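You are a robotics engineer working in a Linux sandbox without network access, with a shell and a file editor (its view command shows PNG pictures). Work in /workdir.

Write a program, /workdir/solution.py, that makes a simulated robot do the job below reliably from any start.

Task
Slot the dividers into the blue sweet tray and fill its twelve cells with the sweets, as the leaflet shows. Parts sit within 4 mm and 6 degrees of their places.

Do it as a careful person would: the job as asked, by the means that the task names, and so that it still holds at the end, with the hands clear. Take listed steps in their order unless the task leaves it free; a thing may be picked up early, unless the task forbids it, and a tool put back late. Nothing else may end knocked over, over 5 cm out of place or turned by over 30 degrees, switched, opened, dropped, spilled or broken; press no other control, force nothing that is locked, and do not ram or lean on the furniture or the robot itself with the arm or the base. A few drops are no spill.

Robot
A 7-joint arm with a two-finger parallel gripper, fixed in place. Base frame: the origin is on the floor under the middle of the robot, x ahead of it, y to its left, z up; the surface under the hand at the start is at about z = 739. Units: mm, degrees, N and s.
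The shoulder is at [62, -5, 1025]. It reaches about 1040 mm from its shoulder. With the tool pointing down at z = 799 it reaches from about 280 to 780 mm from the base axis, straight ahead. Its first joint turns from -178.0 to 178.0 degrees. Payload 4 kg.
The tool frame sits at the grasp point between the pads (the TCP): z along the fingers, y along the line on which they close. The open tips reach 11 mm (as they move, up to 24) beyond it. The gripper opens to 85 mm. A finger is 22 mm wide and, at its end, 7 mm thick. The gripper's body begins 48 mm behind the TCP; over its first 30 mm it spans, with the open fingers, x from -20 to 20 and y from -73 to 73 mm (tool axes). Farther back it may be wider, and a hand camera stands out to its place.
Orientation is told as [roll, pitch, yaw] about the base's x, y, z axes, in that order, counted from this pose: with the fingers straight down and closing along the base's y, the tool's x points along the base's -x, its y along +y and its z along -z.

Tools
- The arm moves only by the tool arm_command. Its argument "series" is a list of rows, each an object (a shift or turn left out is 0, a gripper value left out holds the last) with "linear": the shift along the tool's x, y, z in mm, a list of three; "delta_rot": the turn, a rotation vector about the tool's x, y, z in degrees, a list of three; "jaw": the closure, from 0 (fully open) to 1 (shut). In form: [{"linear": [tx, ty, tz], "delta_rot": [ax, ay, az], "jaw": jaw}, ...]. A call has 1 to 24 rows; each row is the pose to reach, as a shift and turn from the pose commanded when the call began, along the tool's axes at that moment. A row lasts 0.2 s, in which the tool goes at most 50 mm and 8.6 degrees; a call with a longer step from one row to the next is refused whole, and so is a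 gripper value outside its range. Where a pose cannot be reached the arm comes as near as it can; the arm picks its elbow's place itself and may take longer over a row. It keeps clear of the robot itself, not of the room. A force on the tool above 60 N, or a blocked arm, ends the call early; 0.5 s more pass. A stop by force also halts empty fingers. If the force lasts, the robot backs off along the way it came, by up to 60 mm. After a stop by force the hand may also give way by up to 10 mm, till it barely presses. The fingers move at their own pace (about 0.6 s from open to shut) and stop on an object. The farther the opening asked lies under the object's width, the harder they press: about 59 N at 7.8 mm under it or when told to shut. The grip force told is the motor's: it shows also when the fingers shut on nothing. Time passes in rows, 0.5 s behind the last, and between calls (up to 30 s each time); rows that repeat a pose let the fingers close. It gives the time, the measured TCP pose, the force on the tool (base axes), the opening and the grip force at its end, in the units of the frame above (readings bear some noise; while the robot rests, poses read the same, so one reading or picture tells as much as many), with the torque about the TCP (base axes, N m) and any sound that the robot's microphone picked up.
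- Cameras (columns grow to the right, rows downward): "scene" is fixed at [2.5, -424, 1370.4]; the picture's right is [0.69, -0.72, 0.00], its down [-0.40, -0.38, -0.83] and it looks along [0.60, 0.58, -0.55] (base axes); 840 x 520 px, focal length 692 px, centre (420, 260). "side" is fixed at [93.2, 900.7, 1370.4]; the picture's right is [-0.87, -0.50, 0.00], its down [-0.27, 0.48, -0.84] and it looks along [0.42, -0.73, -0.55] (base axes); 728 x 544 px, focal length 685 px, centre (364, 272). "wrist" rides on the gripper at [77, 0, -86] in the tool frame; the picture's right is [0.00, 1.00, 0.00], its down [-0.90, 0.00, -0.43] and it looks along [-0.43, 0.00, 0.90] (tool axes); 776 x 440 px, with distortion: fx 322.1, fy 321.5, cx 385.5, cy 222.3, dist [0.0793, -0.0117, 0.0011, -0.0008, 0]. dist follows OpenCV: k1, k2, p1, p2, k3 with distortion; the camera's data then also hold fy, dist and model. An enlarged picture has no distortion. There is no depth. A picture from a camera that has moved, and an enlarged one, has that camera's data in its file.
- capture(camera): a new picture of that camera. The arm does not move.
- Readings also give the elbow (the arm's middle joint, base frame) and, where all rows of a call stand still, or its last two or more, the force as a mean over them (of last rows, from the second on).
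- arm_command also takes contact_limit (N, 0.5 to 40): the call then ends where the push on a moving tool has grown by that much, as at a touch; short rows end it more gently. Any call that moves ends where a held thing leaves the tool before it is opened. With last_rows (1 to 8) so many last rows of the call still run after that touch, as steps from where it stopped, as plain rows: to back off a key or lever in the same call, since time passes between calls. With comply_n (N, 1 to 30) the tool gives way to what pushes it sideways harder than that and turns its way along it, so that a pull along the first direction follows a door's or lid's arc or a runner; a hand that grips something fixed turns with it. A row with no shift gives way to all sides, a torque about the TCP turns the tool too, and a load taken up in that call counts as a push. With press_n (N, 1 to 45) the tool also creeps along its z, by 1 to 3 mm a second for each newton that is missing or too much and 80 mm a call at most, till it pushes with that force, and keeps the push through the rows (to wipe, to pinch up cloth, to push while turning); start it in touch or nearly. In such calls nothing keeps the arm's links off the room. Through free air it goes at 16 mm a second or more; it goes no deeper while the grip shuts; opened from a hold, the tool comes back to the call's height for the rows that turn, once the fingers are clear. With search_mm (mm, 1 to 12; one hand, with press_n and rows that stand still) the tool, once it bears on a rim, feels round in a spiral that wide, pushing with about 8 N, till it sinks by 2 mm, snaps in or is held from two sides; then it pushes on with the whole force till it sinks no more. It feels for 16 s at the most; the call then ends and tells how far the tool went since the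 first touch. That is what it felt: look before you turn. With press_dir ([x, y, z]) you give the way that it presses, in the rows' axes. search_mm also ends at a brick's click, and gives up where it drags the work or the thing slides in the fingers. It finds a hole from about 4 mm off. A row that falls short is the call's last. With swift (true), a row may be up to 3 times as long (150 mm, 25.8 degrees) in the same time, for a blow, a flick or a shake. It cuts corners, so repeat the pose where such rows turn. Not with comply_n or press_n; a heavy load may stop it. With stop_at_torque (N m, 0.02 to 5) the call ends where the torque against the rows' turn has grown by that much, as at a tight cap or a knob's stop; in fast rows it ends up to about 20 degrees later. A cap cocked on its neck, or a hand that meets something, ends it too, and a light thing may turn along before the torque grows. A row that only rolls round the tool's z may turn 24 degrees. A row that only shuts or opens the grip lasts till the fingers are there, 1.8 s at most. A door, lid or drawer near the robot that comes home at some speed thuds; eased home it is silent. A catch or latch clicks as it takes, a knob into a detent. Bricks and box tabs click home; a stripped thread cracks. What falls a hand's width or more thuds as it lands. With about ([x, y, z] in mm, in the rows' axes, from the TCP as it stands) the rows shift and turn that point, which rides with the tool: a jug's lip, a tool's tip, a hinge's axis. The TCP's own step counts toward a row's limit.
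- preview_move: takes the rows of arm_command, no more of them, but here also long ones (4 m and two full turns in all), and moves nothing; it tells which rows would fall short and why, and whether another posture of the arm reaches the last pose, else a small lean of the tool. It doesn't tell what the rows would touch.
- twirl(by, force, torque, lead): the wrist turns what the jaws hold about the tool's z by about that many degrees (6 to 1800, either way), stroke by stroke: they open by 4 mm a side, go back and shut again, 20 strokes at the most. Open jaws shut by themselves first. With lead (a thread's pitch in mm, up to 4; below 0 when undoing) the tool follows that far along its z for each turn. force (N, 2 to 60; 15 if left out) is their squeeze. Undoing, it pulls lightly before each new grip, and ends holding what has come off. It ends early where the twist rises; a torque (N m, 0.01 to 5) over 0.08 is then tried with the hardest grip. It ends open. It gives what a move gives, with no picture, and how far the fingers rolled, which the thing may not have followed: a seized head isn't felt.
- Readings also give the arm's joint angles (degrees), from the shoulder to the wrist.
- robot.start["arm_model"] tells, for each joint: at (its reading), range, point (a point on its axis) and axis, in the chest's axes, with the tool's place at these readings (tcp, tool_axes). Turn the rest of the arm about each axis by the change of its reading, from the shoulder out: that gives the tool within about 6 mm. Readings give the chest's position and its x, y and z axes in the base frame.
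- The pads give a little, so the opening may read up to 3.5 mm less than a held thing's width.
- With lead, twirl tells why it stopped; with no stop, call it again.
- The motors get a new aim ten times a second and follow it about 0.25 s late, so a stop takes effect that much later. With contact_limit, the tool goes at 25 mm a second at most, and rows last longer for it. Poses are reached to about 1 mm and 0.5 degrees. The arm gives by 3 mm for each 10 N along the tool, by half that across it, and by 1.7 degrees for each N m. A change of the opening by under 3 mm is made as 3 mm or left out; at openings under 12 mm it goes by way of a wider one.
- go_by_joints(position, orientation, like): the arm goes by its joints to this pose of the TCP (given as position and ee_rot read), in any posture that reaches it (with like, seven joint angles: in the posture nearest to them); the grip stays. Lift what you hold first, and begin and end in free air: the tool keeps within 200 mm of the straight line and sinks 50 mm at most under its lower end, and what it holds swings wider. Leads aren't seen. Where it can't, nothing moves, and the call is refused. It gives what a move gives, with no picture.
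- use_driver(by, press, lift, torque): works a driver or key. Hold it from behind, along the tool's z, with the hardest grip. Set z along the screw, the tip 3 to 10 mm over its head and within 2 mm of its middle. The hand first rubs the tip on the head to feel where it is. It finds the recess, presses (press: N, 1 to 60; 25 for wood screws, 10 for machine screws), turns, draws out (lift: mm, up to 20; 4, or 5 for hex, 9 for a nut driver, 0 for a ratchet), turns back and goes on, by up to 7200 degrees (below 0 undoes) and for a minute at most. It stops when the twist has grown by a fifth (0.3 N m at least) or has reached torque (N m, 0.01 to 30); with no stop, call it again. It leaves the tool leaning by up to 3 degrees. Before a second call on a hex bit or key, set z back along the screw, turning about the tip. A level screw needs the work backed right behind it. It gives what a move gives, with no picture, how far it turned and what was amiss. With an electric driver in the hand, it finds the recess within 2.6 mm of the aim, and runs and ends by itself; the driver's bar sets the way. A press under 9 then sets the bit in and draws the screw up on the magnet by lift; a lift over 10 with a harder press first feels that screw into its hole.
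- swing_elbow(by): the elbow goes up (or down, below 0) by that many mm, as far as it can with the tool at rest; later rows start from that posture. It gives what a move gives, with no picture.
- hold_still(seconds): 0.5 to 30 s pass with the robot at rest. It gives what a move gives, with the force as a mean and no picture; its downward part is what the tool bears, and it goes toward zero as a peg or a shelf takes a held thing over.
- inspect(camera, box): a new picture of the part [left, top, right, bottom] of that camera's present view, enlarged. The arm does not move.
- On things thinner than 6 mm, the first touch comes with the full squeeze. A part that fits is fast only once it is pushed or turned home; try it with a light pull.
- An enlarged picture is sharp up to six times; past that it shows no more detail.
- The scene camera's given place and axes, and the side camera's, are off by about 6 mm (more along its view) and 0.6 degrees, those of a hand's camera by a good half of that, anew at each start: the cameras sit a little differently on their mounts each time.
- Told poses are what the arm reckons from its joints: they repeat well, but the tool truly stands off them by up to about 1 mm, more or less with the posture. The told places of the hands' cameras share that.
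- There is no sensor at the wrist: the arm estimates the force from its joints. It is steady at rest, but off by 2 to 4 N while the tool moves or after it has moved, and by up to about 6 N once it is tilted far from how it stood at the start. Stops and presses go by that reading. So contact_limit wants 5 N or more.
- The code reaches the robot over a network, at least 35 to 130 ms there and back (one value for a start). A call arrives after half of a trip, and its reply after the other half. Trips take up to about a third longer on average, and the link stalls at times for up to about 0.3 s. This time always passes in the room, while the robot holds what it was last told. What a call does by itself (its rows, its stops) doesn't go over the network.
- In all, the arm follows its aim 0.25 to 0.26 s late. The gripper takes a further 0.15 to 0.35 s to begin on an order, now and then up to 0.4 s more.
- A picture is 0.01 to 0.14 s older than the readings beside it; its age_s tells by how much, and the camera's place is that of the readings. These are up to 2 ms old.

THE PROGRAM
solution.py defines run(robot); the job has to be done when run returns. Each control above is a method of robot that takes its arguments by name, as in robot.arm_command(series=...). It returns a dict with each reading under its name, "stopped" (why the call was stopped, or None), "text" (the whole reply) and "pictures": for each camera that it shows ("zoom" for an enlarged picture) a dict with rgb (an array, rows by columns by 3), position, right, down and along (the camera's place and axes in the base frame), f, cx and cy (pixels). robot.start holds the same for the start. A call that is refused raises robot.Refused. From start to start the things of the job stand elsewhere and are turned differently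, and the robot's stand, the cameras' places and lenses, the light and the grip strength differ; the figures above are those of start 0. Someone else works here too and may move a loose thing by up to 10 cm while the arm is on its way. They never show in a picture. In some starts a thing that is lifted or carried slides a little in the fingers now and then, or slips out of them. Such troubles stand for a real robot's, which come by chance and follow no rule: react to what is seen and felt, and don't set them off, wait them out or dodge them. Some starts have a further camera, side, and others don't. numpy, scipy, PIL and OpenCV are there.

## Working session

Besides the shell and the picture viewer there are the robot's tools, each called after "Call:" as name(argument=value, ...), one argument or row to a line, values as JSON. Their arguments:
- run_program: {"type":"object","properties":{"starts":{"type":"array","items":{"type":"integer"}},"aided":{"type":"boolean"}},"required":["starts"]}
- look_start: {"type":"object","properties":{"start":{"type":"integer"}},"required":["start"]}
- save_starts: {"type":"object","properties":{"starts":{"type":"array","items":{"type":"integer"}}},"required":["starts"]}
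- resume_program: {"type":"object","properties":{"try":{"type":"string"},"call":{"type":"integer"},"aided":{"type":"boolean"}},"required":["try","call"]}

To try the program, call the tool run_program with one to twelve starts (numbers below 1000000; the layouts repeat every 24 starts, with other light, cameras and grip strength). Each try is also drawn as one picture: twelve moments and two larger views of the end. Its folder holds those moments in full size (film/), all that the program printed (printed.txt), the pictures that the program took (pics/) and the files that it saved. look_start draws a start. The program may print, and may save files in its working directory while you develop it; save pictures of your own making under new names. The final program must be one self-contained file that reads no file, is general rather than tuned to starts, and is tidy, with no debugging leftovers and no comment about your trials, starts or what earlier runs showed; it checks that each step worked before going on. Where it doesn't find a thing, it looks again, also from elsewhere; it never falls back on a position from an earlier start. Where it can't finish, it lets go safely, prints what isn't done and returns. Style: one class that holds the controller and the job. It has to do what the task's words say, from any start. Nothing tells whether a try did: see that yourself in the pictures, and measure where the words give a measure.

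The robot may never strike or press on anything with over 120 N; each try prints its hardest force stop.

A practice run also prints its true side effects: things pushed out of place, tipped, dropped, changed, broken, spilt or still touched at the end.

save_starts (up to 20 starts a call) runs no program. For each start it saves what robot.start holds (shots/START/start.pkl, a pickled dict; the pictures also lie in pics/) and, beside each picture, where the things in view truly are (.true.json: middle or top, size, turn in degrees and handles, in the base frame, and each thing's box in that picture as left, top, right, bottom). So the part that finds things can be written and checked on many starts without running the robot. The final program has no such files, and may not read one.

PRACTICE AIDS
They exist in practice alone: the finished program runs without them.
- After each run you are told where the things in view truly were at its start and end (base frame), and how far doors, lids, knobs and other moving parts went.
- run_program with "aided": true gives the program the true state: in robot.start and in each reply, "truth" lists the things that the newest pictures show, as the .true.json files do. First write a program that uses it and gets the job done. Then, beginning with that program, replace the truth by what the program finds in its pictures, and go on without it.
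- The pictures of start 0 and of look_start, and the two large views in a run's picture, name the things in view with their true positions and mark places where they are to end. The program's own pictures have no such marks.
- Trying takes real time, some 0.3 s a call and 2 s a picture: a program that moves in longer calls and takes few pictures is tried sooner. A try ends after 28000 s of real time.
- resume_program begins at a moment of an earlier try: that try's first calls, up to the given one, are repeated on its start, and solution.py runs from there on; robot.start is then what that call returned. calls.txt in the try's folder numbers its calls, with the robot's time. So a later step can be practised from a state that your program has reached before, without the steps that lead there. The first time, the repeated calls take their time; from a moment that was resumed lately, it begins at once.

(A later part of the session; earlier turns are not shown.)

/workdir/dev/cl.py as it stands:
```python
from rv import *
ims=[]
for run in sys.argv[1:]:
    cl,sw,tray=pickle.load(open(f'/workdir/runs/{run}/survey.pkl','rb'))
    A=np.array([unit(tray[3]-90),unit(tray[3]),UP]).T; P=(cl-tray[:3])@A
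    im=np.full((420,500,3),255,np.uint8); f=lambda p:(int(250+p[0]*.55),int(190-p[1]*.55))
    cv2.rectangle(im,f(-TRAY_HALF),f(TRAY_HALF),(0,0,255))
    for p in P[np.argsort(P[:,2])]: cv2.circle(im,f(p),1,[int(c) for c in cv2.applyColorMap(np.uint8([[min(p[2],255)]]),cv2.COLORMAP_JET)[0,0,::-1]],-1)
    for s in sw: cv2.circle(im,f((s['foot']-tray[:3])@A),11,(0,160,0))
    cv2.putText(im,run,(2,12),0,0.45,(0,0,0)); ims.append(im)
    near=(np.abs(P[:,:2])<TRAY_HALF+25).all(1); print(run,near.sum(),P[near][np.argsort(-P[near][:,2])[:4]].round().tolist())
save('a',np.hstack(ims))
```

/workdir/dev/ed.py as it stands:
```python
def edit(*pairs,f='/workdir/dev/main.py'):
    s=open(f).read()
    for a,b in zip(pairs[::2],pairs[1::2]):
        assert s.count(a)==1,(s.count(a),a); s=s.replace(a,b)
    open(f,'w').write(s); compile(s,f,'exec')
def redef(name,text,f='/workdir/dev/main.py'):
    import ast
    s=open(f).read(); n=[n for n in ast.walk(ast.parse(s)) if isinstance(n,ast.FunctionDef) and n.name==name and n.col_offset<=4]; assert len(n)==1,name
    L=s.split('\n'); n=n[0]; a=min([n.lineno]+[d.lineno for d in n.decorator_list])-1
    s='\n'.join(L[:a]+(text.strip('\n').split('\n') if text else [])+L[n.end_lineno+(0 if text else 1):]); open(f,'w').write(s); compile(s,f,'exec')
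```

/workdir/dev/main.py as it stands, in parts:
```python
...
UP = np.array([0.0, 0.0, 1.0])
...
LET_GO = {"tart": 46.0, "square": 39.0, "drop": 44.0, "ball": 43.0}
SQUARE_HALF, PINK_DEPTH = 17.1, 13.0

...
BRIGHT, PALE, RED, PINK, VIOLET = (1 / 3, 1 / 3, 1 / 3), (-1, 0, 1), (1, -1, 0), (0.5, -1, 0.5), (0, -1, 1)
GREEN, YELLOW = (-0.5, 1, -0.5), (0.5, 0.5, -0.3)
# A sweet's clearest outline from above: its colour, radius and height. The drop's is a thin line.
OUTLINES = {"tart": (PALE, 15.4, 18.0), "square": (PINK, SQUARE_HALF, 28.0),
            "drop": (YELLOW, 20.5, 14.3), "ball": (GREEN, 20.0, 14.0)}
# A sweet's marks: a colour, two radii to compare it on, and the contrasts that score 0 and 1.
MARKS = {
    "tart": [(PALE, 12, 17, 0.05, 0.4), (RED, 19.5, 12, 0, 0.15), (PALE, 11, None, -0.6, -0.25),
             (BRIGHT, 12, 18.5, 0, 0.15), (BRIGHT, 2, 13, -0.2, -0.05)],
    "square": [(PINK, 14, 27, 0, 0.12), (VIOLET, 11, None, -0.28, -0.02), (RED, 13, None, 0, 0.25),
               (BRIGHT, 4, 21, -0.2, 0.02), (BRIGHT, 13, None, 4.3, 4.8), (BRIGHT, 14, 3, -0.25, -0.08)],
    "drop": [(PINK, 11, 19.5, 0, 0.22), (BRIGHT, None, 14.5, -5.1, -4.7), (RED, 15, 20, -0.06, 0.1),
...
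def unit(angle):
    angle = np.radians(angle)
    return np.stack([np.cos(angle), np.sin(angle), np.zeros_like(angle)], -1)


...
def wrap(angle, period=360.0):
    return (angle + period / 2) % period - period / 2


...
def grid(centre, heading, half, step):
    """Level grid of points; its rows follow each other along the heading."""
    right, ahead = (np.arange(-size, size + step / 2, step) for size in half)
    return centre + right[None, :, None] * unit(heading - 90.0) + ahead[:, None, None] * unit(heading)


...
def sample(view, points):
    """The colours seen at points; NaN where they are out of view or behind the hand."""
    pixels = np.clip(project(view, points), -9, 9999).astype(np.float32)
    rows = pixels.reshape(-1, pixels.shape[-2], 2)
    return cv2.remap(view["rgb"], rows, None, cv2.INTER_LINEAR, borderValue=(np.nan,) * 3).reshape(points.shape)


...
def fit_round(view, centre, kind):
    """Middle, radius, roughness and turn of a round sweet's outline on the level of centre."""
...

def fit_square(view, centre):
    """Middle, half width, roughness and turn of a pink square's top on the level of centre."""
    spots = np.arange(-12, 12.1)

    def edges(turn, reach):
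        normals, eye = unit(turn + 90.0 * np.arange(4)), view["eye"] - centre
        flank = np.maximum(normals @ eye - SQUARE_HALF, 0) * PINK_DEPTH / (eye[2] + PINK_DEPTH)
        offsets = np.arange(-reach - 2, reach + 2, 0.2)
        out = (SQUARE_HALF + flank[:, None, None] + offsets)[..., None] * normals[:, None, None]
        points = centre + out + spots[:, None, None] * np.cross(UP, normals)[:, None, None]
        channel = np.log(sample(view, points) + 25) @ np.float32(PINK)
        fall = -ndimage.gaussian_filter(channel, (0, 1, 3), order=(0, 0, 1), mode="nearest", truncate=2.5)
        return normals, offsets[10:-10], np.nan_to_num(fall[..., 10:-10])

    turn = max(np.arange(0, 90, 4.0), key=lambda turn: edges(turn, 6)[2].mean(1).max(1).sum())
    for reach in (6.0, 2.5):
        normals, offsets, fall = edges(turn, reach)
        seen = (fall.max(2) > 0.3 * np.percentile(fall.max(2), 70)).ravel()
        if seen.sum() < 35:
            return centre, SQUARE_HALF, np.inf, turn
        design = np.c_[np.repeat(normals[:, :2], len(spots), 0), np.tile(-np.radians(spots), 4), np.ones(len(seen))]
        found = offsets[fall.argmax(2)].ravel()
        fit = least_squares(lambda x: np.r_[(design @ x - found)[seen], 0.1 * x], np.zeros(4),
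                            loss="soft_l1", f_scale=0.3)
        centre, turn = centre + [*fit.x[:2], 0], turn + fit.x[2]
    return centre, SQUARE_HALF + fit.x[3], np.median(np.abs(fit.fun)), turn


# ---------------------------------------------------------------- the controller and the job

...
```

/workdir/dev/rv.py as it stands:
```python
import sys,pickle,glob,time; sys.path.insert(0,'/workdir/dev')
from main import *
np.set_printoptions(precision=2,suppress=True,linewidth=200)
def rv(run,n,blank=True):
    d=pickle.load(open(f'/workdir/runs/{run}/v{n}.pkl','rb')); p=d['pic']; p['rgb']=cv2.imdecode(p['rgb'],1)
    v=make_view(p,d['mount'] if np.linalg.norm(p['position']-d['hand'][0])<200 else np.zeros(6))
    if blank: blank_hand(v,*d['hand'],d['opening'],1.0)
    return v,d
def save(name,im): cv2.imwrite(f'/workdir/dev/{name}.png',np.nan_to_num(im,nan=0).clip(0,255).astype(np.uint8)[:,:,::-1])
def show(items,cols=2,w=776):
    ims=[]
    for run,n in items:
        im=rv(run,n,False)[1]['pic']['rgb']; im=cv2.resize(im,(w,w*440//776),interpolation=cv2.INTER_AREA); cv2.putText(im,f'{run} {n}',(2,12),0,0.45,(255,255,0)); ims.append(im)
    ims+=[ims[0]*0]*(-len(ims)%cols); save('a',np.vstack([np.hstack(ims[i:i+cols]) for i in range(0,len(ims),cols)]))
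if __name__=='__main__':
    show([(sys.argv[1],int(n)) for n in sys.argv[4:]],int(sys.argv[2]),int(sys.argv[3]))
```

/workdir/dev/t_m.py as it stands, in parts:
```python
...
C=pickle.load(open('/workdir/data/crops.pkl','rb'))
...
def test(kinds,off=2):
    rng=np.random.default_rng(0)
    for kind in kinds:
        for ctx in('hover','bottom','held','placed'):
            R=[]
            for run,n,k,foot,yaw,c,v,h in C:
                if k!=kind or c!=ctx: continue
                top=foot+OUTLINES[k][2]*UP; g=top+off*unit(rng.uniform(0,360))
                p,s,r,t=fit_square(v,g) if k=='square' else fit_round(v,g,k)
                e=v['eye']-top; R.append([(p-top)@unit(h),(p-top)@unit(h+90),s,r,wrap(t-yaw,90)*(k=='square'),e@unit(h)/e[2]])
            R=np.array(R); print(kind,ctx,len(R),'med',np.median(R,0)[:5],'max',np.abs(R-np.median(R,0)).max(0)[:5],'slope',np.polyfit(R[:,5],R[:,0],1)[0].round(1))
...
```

```bash
cd /workdir/dev; cat > e3.py <<'EOF'
from ed import *
edit('(PALE, 15.4, 18.0)','(PALE, 15.5, 18.0)','(YELLOW, 20.5, 14.3), "ball": (GREEN, 20.0, 14.0)','(YELLOW, 21.0, 14.3), "ball": (GREEN, 20.3, 14.0)')
redef('fit_square','''
def fit_square(view, centre):
    """Middle, half width, roughness and turn of a pink square's top on the level of centre."""
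    spots = np.arange(-12, 12.1)
    own = np.nanmedian(tint(sample(view, grid(centre, 0.0, (8, 8), 2.0))), (0, 1))

    def edges(turn, reach):
        normals, eye = unit(turn + 90.0 * np.arange(4)), view["eye"] - centre
        flank = np.maximum(normals @ eye - SQUARE_HALF, 0) * PINK_DEPTH / (eye[2] + PINK_DEPTH)
        offsets = np.arange(-reach - 2, reach + 2, 0.2)
        out = (SQUARE_HALF + flank[:, None, None] + offsets)[..., None] * normals[:, None, None]
        points = centre + out + spots[:, None, None] * np.cross(UP, normals)[:, None, None]
        unlike = np.linalg.norm(tint(sample(view, points)) - own, axis=-1)
        rise = ndimage.gaussian_filter(unlike, (0, 1, 3), order=(0, 0, 1), mode="nearest", truncate=2.5)
        return normals, offsets[10:-10], np.nan_to_num(rise[..., 10:-10] / (1 + (unlike[..., :-20] / 0.15) ** 2))

    turn = max(np.arange(0, 90, 4.0), key=lambda turn: edges(turn, 6)[2].mean(1).max(1).sum())
    for reach in (6.0, 2.0):
        normals, offsets, rise = edges(turn, reach)
        seen = (rise.max(2) > 0.2 * np.percentile(rise.max(2), 70)).ravel()
        if seen.sum() < 35:
            return centre, SQUARE_HALF, np.inf, turn
        design = np.c_[np.repeat(normals[:, :2], len(spots), 0), np.tile(-np.radians(spots), 4), np.ones(len(seen))]
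        found = offsets[rise.argmax(2)].ravel()
        fit = least_squares(lambda x: np.r_[(design @ x - found)[seen], 0.1 * x], np.zeros(4),
                            loss="soft_l1", f_scale=0.3)
        centre, turn = centre + [*fit.x[:2], 0], turn + fit.x[2]
    return centre, SQUARE_HALF + fit.x[3], np.median(np.abs(fit.fun)), turn
''')
edit('''def fit_square(view''','''def tint(rgb):
    light = np.log(rgb + 25)
    return light - light.mean(-1, keepdims=True)


def fit_square(view''')
EOF
python e3.py; python - <<'EOF'
from t_m import *
for D in (11,12,13):
    main.PINK_DEPTH=D; print(D); test(['square'])
EOF
```

```text
11
square hover 68 med [ 0.24 -0.08 17.22  0.18  0.02] max [ 2.33  2.07  1.98   inf 43.98] slope 1.1
square bottom 47 med [ 0.14 -0.15 17.    0.17  0.03] max [2.2  2.28 0.48 0.19 1.25] slope 0.6
square held 48 med [ 0.38 -0.61 16.71  0.07  0.08] max [2.37 7.63 1.61 0.57 1.38] slope 1.1
square placed 15 med [-0.22 -0.25 18.    0.1  -0.17] max [2.66 1.83 1.22 0.95 1.86] slope 0.8
12
square hover 68 med [ 0.08 -0.09 17.16  0.22  0.  ] max [ 2.42  2.09  2.     inf 44.  ] slope 1.0
square bottom 47 med [ 0.09 -0.15 16.93  0.21  0.02] max [2.21 2.28 0.56 0.35 1.23] slope 0.3
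square held 48 med [ 0.22 -0.58 16.56  0.06  0.06] max [2.46 7.34 1.46 0.65 1.28] slope 0.8
square placed 15 med [-0.26 -0.24 18.    0.1  -0.2 ] max [2.62 2.1  1.22 0.95 1.65] slope 0.7
13
square hover 68 med [-0.02 -0.1  17.11  0.25  0.03] max [ 2.31  2.09  1.99   inf 43.97] slope 0.9
square bottom 47 med [-0.03 -0.15 16.85  0.27  0.01] max [2.33 2.24 0.66 0.5  1.36] slope 0.5
square held 48 med [ 0.06 -0.42 16.41  0.06  0.14] max [2.5  7.35 1.35 0.67 1.18] slope 0.4
square placed 15 med [-0.41 -0.24 18.    0.1  -0.13] max [2.47 2.3  1.22 0.95 1.35] slope 0.6/workdir/dev/main.py:458: RuntimeWarning: All-NaN slice encountered
  own = np.nanmedian(tint(sample(view, grid(centre, 0.0, (8, 8), 2.0))), (0, 1))
```

```bash
cd /workdir/dev; python - <<'EOF' 2>/dev/null
from t_m import *
main.PINK_DEPTH=11; ims=[]
for run,n,k,foot,yaw,c,v,h in C:
    if k!='square': continue
    top=foot+28*UP; p,s,r,t=fit_square(v,top)
    if c=='placed' and (len(ims)<5 or r>.3) or r>.45 or s<15.6:
        im=sample(v,grid(top,h,(30,30),0.32))[::-1].copy()
        q=[(p-top)+s*2**.5*unit(t+45.+90*i) for i in range(4)]
        cv2.polylines(im,[np.int32([[94+a@unit(h-90)/.32,94-a@unit(h)/.32] for a in q])],True,(0,255,0)); cv2.putText(im,f'{run[-1]} {n} {s:.1f} {r:.2f}',(2,12),0,0.45,(255,0,0)); ims.append(im)
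ims=ims[:14]; ims+=[ims[0]*0]*(-len(ims)%7); save('a',np.vstack([np.hstack(ims[i:i+7]) for i in range(0,len(ims),7)]))
EOF
```

```text
(no output)
```

View /workdir/dev/a.png

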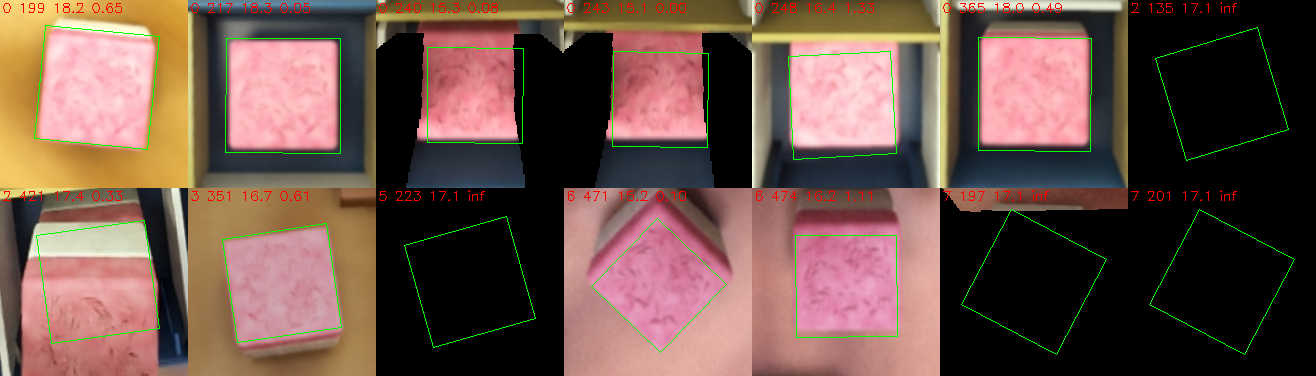

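```bash
cd /workdir/dev; cat > e4.py <<'EOF'
from ed import *
edit('SQUARE_HALF, PINK_DEPTH = 17.1, 13.0','SQUARE_HALF = 17.1')
redef('fit_square','''
def fit_square(view, centre):
    """Middle, half width, roughness and turn of a square's top, from the edges whose sides are hidden."""
    spots = np.arange(-12, 12.1)
    own = np.median(tint(np.nan_to_num(sample(view, grid(centre, 0.0, (8, 8), 2.0)))), (0, 1))

    def edges(turn, reach):
        normals = unit(turn + 90.0 * np.arange(4))
        normals = normals[normals @ (view["eye"] - centre) < SQUARE_HALF + 2]
        offsets = np.arange(-reach - 2, reach + 2, 0.2)
        out = (SQUARE_HALF + offsets)[:, None] * normals[:, None, None]
        rgb = sample(view, centre + out + spots[:, None, None] * np.cross(UP, normals)[:, None, None])
        unlike = np.linalg.norm(tint(rgb) - own, axis=-1)
        change = ndimage.gaussian_filter(rgb, (0, 1, 3, 0), order=(0, 0, 1, 0), mode="nearest", truncate=2.5)
        weight = np.minimum(unlike[..., 20:] / 0.08, 1) / (1 + (unlike[..., :-20] / 0.12) ** 4)
        return normals, offsets[10:-10], np.nan_to_num(np.linalg.norm(change, axis=-1)[..., 10:-10] * weight)

    turn = max(np.arange(0, 90, 4.0), key=lambda turn: np.sqrt(edges(turn, 6)[2]).mean(1).max(1).mean())
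    for reach in (6.0, 2.0):
        normals, offsets, rise = edges(turn, reach)
        seen = (rise.max(2) > 0.2 * np.percentile(rise.max(2), 80)).ravel()
        if seen.sum() < 18:
            return centre, SQUARE_HALF, np.inf, turn
        design = np.c_[np.repeat(normals[:, :2], len(spots), 0), np.tile(-np.radians(spots), len(normals)), np.ones(len(seen))]
        found = offsets[rise.argmax(2)].ravel()
        fit = least_squares(lambda x: np.r_[(design @ x - found)[seen], x * [0.1, 0.1, 0.1, 1]], np.zeros(4),
                            loss="soft_l1", f_scale=0.3)
        centre, turn = centre + [*fit.x[:2], 0], turn + fit.x[2]
    return centre, SQUARE_HALF + fit.x[3], np.median(np.abs(fit.fun)), turn
''')
EOF
python e4.py; cat > t_sq.py <<'EOF'
from t_m import *
import collections
B=collections.defaultdict(list)
for run,n,k,foot,yaw,c,v,h in C:
    if k!='square': top=foot+OUTLINES[k][2]*UP; B[run].append(fit_round(v,top,k)[0]-top)
for i,c in enumerate(C): C[i]=c[:3]+(c[3]+np.mean(B[c[0]],0),)+c[4:]
C[:]=[c for c in C if not np.isnan(sample(c[6],(c[3]+20*UP)[None])).any() and (c[0][-1],c[1])!=('2',421)]
test(MARKS,3)
EOF
python t_sq.py
```

```text
tart hover 28 med [ 0.21 -0.05 15.59  0.14  0.  ] max [0.76 0.97 0.39 0.08 0.  ] slope -0.1
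tart bottom 26 med [ 0.27 -0.12 15.52  0.17  0.  ] max [0.77 1.05 0.38 0.1  0.  ] slope 0.0
tart held 35 med [ 0.29 -0.   14.88  0.41  0.  ] max [0.87 0.8  0.62 0.24 0.  ] slope 0.0
tart placed 18 med [-0.01  0.07 15.58  0.15  0.  ] max [1.14 0.59 0.26 0.07 0.  ] slope -0.6
square hover 64 med [ 0.78  0.21 17.06  0.05  0.03] max [1.75 1.1  0.47  inf 3.44] slope 2.3
square bottom 47 med [ 0.49  0.11 16.69  0.1  -0.07] max [2.74 1.32 0.59 0.22 1.61] slope 1.9
square held 48 med [ 0.78 -0.09 17.1   0.08  0.28] max [6.34 8.01 0.93 0.88 8.34] slope 1.1
square placed 14 med [ 0.43  0.14 17.27  0.05  0.01] max [1.93 0.79 1.58 0.05 0.98] slope 1.2
drop hover 7 med [-0.25 -0.06 20.92  0.28  0.  ] max [0.72 0.56 0.11 0.08 0.  ] slope -0.6
drop bottom 6 med [-0.54  0.08 21.04  0.29  0.  ] max [0.49 0.45 0.12 0.07 0.  ] slope -0.6
drop held 9 med [-0.38  0.34 21.08  0.27  0.  ] max [1.04 0.63 0.7  0.14 0.  ] slope 0.7
drop placed 2 med [-0.49 -0.04 21.03  0.26  0.  ] max [0.57 0.05 0.   0.02 0.  ] slope -7.6
ball hover 15 med [-0.05  0.1  20.01  0.26  0.  ] max [1.17 0.91 0.37 0.28 0.  ] slope -0.1
ball bottom 13 med [-0.17  0.06 20.42  0.28  0.  ] max [1.56 0.89 0.47 0.07 0.  ] slope -1.8
ball held 25 med [-0.13  0.05 20.67  0.24  0.  ] max [1.1  0.79 0.58 0.29 0.  ] slope -1.1
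ball placed 12 med [-0.4  -0.16 20.54  0.28  0.  ] max [1.3  0.86 0.38 0.07 0.  ] slope -2.2
```

```bash
cd /workdir/dev; python - <<'EOF'
from ed import *
edit('(PINK, SQUARE_HALF, 28.0)','(PINK, SQUARE_HALF, 26.0)')
EOF
cat >> t_sq.py <<'EOF'
ims=[]; rng=np.random.default_rng(0)
for run,n,k,foot,yaw,c,v,h in C:
    if k!='square': continue
    top=foot+26*UP; p,s,r,t=fit_square(v,top+3*unit(rng.uniform(0,360)))
    if r>.4 or abs((p-top)@unit(h))>1.6 or abs(wrap(t-yaw,90))>2:
        im=sample(v,grid(top,h,(30,30),0.32))[::-1].copy()
        q=[(p-top)+s*2**.5*unit(t+45.+90*i) for i in range(4)]
        cv2.polylines(im,[np.int32([[94+a@unit(h-90)/.32,94-a@unit(h)/.32] for a in q])],True,(0,255,0)); cv2.putText(im,f'{run[-1]} {n} {s:.1f} {r:.2f}',(2,12),0,0.45,(255,0,0)); ims.append(im)
print(len(ims)); ims=ims[:7]; ims+=[ims[0]*0]*(-len(ims)%7); save('a',np.vstack([np.hstack(ims[i:i+7]) for i in range(0,len(ims),7)]))
EOF
python t_sq.py | grep -v "^tart\|^drop\|^ball"
```

```text
square hover 64 med [-0.08  0.23 17.27  0.04  0.03] max [1.19 1.07 0.42  inf 2.95] slope 0.2
square bottom 47 med [-0.2   0.07 16.99  0.12 -0.07] max [1.4  1.31 0.54 0.27 1.6 ] slope -0.0
square held 48 med [-0.2  -0.31 17.1   0.09  0.17] max [ 6.67  7.33  0.8   0.66 10.55] slope -2.1
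square placed 14 med [-0.03  0.22 17.48  0.04  0.01] max [1.6  0.7  1.18 0.22 2.48] slope -0.8
16
```

View /workdir/dev/a.png

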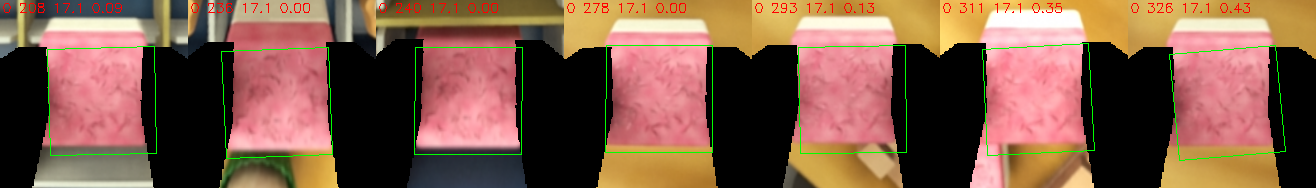

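```bash
cd /workdir/dev; python - <<'EOF'
from ed import *
edit('(1 + (unlike[..., :-20] / 0.12) ** 4)','(1 + (unlike[..., :-20] / 0.25) ** 4)')
EOF
python t_sq.py | grep -v "^tart\|^drop\|^ball"; python - <<'EOF'
from t_m import *
for run,n,k,foot,yaw,c,v,h in C:
    if (run[-1],n,k)==('0',240,'square'):
        top=foot+26*UP; rgb=sample(v,top-np.arange(0,25,2.)[:,None]*unit(h)); print(rgb.T.round()); print(np.linalg.norm(tint(rgb)-tint(rgb)[0],axis=1))
EOF
```

```text
square hover 64 med [-0.09  0.23 17.27  0.03  0.05] max [1.17 1.07 0.42  inf 2.68] slope 0.2
square bottom 47 med [-0.18  0.1  17.    0.1  -0.05] max [1.39 1.28 0.53 0.19 1.64] slope -0.0
square held 48 med [-0.44 -0.94 17.1   0.08  0.14] max [ 7.29  7.1   1.17  0.69 10.96] slope -2.3
square placed 14 med [-0.01  0.2  17.49  0.03  0.03] max [1.63 0.71 1.18 0.21 2.6 ] slope -0.7
15
[[233. 243. 251. 255. 251. 254. 255. 252. 240.  59.  40.  41.  44.]
 [137. 142. 152. 165. 163. 163. 164. 167. 171.  45.  45.  48.  51.]
 [145. 153. 163. 175. 171. 172. 173. 174. 180.  55.  56.  58.  61.]]
[0.   0.01 0.02 0.06 0.07 0.06 0.06 0.08 0.13 0.27 0.49 0.5  0.5 ]
```

View /workdir/dev/a.png

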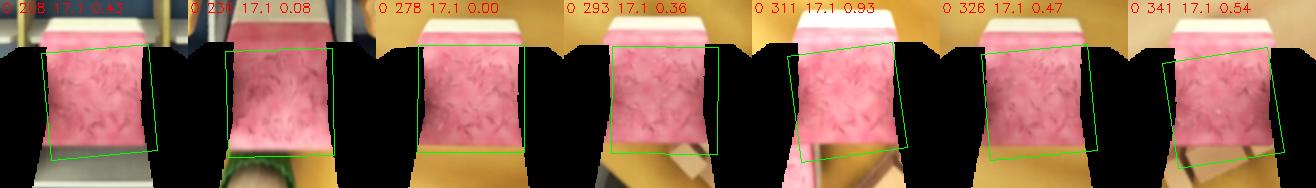

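```bash
cd /workdir/dev; python - <<'EOF'
from ed import *
edit('''        return normals, offsets[10:-10], np.nan_to_num(np.linalg.norm(change, axis=-1)[..., 10:-10] * weight)''',
'''        weight *= unlike[..., 20:].max(-1, keepdims=True) > 0
        return normals, offsets[10:-10], np.nan_to_num(np.linalg.norm(change, axis=-1)[..., 10:-10] * weight)''')
EOF
python t_sq.py | grep -v "^tart\|^drop\|^ball"
```

```text
square hover 64 med [-0.09  0.23 17.27  0.03  0.05] max [1.17 1.07 0.42  inf 2.73] slope 0.2
square bottom 47 med [-0.1   0.24 17.1   0.07  0.13] max [ 4.62  3.31  0.29  0.78 43.63] slope 1.0
square held 48 med [ 0.26 -0.23 17.1   0.01  0.18] max [ 5.4   3.25  1.18  0.83 23.19] slope 0.1
square placed 14 med [-0.01  0.2  17.49  0.03  0.03] max [1.63 0.71 1.18 0.21 2.6 ] slope -0.7
6
```

View /workdir/dev/a.png

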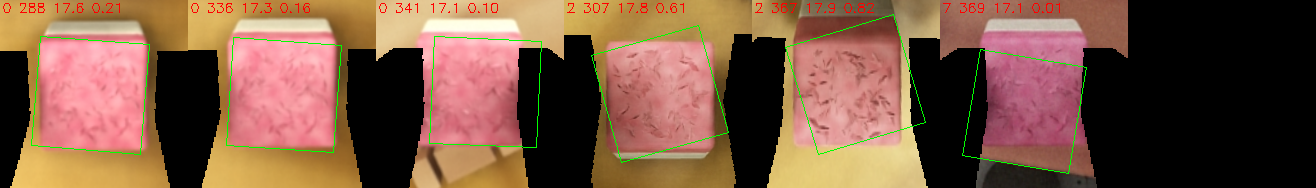

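```bash
cd /workdir/runs; L=../dev/L; $L 018 7 216 223 200|grep -v cap$; $L 018 7 268 271 200;  $L 018 7 816 822 200; $L 018 7 1247 1254 200;  $L 018 2 276 278 200; $L 018 0 280 282 200; cat > ../dev/slide.py <<'EOF'
import sys,re,glob,numpy as np
for d in sorted(glob.glob(f'/workdir/runs/{sys.argv[1]}_start*')):
    prev=None
    for i,l in enumerate(open(d+'/log.txt'),1):
        if '> take_' in l: prev=None; div='divider' in l
        m=re.search(r'HELD ([a-z ]+) \[(.*)\] tilt (\S+) yaw (\S+)',l)
        if m and ('divider' in m[1])==div:
            p=np.array(m[2].split(),float)
            if prev is not None and np.abs(p-prev).max()>1.8 or (float(m[3])>2 and (prev is None or (p!=prev).any())) or div and (abs(p[2]-21)>1.5): print(d[-7:],i,m[1],prev,p,m[3],m[4])
            prev=p
EOF
python ../dev/slide.py 018; grep -h "HELD.*divider" 018_start[4-7]/log.txt | uniq | head -20 | sed 's/  */ /g;s/HELD//;s/divider//' | tr '\n' ';'
```

```text
 #113 arm 7 [834.4 537.5 771.3] F [0.6 -0.2 0.9] op 54.0 0.1 j [23 87 -44 23 28 27 22] 
 < measure ([840.5 544.7 737.7] 0 0.993) off [-0.1 -0.1 0.]
 #116 arm 1 [834.6 537.3 772.] F [0.5 -0.3 1.2] op 37.6 28.6 j [23 87 -44 23 28 27 22] 
 #117 arm 6 [834.5 538.3 788.1] F [0.7 0.5 0.] op 38.0 0.8 j [23 86 -43 23 28 28 21] STOP stopped in row 3: the held thing left the tool; the commande
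 < take_sweet None
 < measure ([841.5 545.6 737.7] 0 0.979) off [0.4 -0.5 0.]
 #152 arm 1 [834.9 539.3 770.4] F [0.1 -0.5 0.7] op 37.6 25.7 j [19 88 -49 31 37 17 19] 
 #153 arm 6 [835.6 538.6 789.6] F [1.3 -1.5 -0.7] op 38.0 0 j [19 86 -49 32 36 18 17] STOP stopped in row 3: the held thing left the tool; the commande
 < take_sweet None
 #411 arm 1 [462.2 400.2 782.] F [1.2 -1.7 0.4] op 34.8 9.6 j [59 47 24 92 -32 36 28] 
 #412 arm 6 [461.6 399.8 824.3] F [-0.2 0. -0.9] op 34.8 9.5 j [61 43 27 91 -29 41 25] 
 < take_sweet False
 > relay {square [464.4 401.9 737.7] 47.0}
 #413 arm 14 [486.7 296.5 824.5] F [-0.4 -0.8 0.] op 33.2 0 j [57 40 33 101 -33 37 17] STOP stopped in row 5: the held thing left the tool; the commande
 < relay False
 #414 arm 1 [486.6 296.4 824.6] F [-0.3 -0.7 -0.2] op 45.2 0 j [57 40 33 101 -33 37 17] 
 < measure ([615.2 77.6 737.7] 0 1.02) off [0. -0.3 0.]
 #624 arm 1 [611.9 76.9 771.7] F [-0.3 0.4 0.3] op 39.1 5.4 j [11 45 6 94 -10 29 8] 
 #625 arm 6 [611.6 78. 812.9] F [-0.5 -0.5 -1.] op 39.1 6.1 j [12 41 8 93 -9 35 7] 
 < take_sweet True
 > put_sweet ball (0.5 0)
 #626 arm 17 [574. 124.1 813.8] F [-0.9 0.8 0.3] op 37.6 0.1 j [14 38 3 99 -6 32 13] STOP stopped in row 6: the held thing left the tool; the commande
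 < put_sweet False
 #627 arm 1 [573.9 123.9 813.7] F [-0.8 0.6 0.2] op 49.6 0 j [14 38 3 99 -6 32 13] 
 #137 arm 1 [759.6 -217.4 779.1] F [0.2 0.1 0.3] op 37.5 0.8 j [-16 55 1 77 -3 17 2] 
 #138 arm 6 [759. -217.7 793.3] F [-0.6 -1. -0.3] op 37.5 0.2 j [-16 54 1 76 -3 18 2] STOP stopped in row 2: the held thing left the tool; the commande
 < take_sweet None
 #141 arm 1 [599.7 -21.2 774.6] F [-0.7 -2.3 -1.8] op 40.8 0.3 j [45 59 54 100 -32 29 -48] STOP stopped in row 1: the held thing left the tool; the commande
 #142 arm 1 [599.9 -21.5 775.1] F [0.1 -2.7 0.] op 38.4 2.5 j [45 59 54 100 -32 29 -48] 
 #143 arm 6 [599.9 -22.1 817.3] F [-1.8 0.3 -1.7] op 38.4 2.1 j [47 55 57 100 -29 34 -48] 
_start0 72 long divider None [-0.3 -1.2 19. ] 0 -0.0808
_start0 103 short divider None [-1.1 -0.4 19.4] 0 -0.0834
_start0 134 short divider None [-0.1  0.2 19.1] 0 -0.0741
_start6 70 long divider None [ 1.2  0.  19.1] 0 0.0743
_start6 132 short divider None [ 0.  -0.6 19.3] 0 0.00316
_start7 39 long divider None [-3.1  0.7 18.7] 1 -0.253
_start7 70 long divider None [-1.2  0.7 19.4] 0 -0.258
_start7 101 short divider None [-0.4  1.  18.9] 0 -0.191
_start7 132 short divider None [ 0.2  0.4 19.4] 0 -0.19
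_start7 163 short divider None [ 0.2  0.3 19.2] 0 -0.0265
_start7 980 pink coconut square None [-9.7  1.3 31.6] 3 -0.129
_start7 1309 tamarind ball [ 0.1  0.8 18.4] [ 0.9  0.4 18.2] 15 13.8
  long  [-1. 0.3 21. ] tilt 0 yaw -0.557;  long  [-0.4 1. 20.6] tilt 0 yaw -0.359;  long  [-0.3 -0.4 20.3] tilt 0 yaw -0.0914;  long  [ 0.8 -0. 19.9] tilt 0 yaw -0.202;  short  [ 0.3 -0.3 20.5] tilt 0 yaw -0.18;  short  [ 0.6 -0.6 20.5] tilt 0 yaw -0.202;  short  [-0.1 -0.2 20.2] tilt 0 yaw -0.0735;  short  [-20.5 21.6 29.6] tilt 0 yaw 44.9;  short  [-20.5 21.6 29.6] tilt 0 yaw 44.9;  long  [ 0.7 0.5 20.2] tilt 0 yaw 0.302;  long  [ 1.2 0. 19.1] tilt 0 yaw 0.0743;  short  [-0. -0.6 19.6] tilt 0 yaw 0.0492;  short  [ 0. -0.6 19.3] tilt 0 yaw 0.00316;  short  [ 0.8 -0.2 19.8] tilt 0 yaw 0.253;  short  [-21.6 21.3 28.7] tilt 0 yaw 44.9;  short  [-21.6 21.3 28.7] tilt 0 yaw 44.9;  long  [-3.1 0.7 18.7] tilt 1 yaw -0.253;  long  [-1.2 0.7 19.4] tilt 0 yaw -0.258;  short  [-0.4 1. 18.9] tilt 0 yaw -0.191;  short  [ 0.2 0.4 19.4] tilt 0 yaw -0.19;
```

```bash
cd /workdir/dev
python - <<'EOF'
from rv import *
show([('018_start4',51),('018_start4',53),('018_start7',114),('018_start2',135)],2,620)
EOF
```

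```text
(no output)
```

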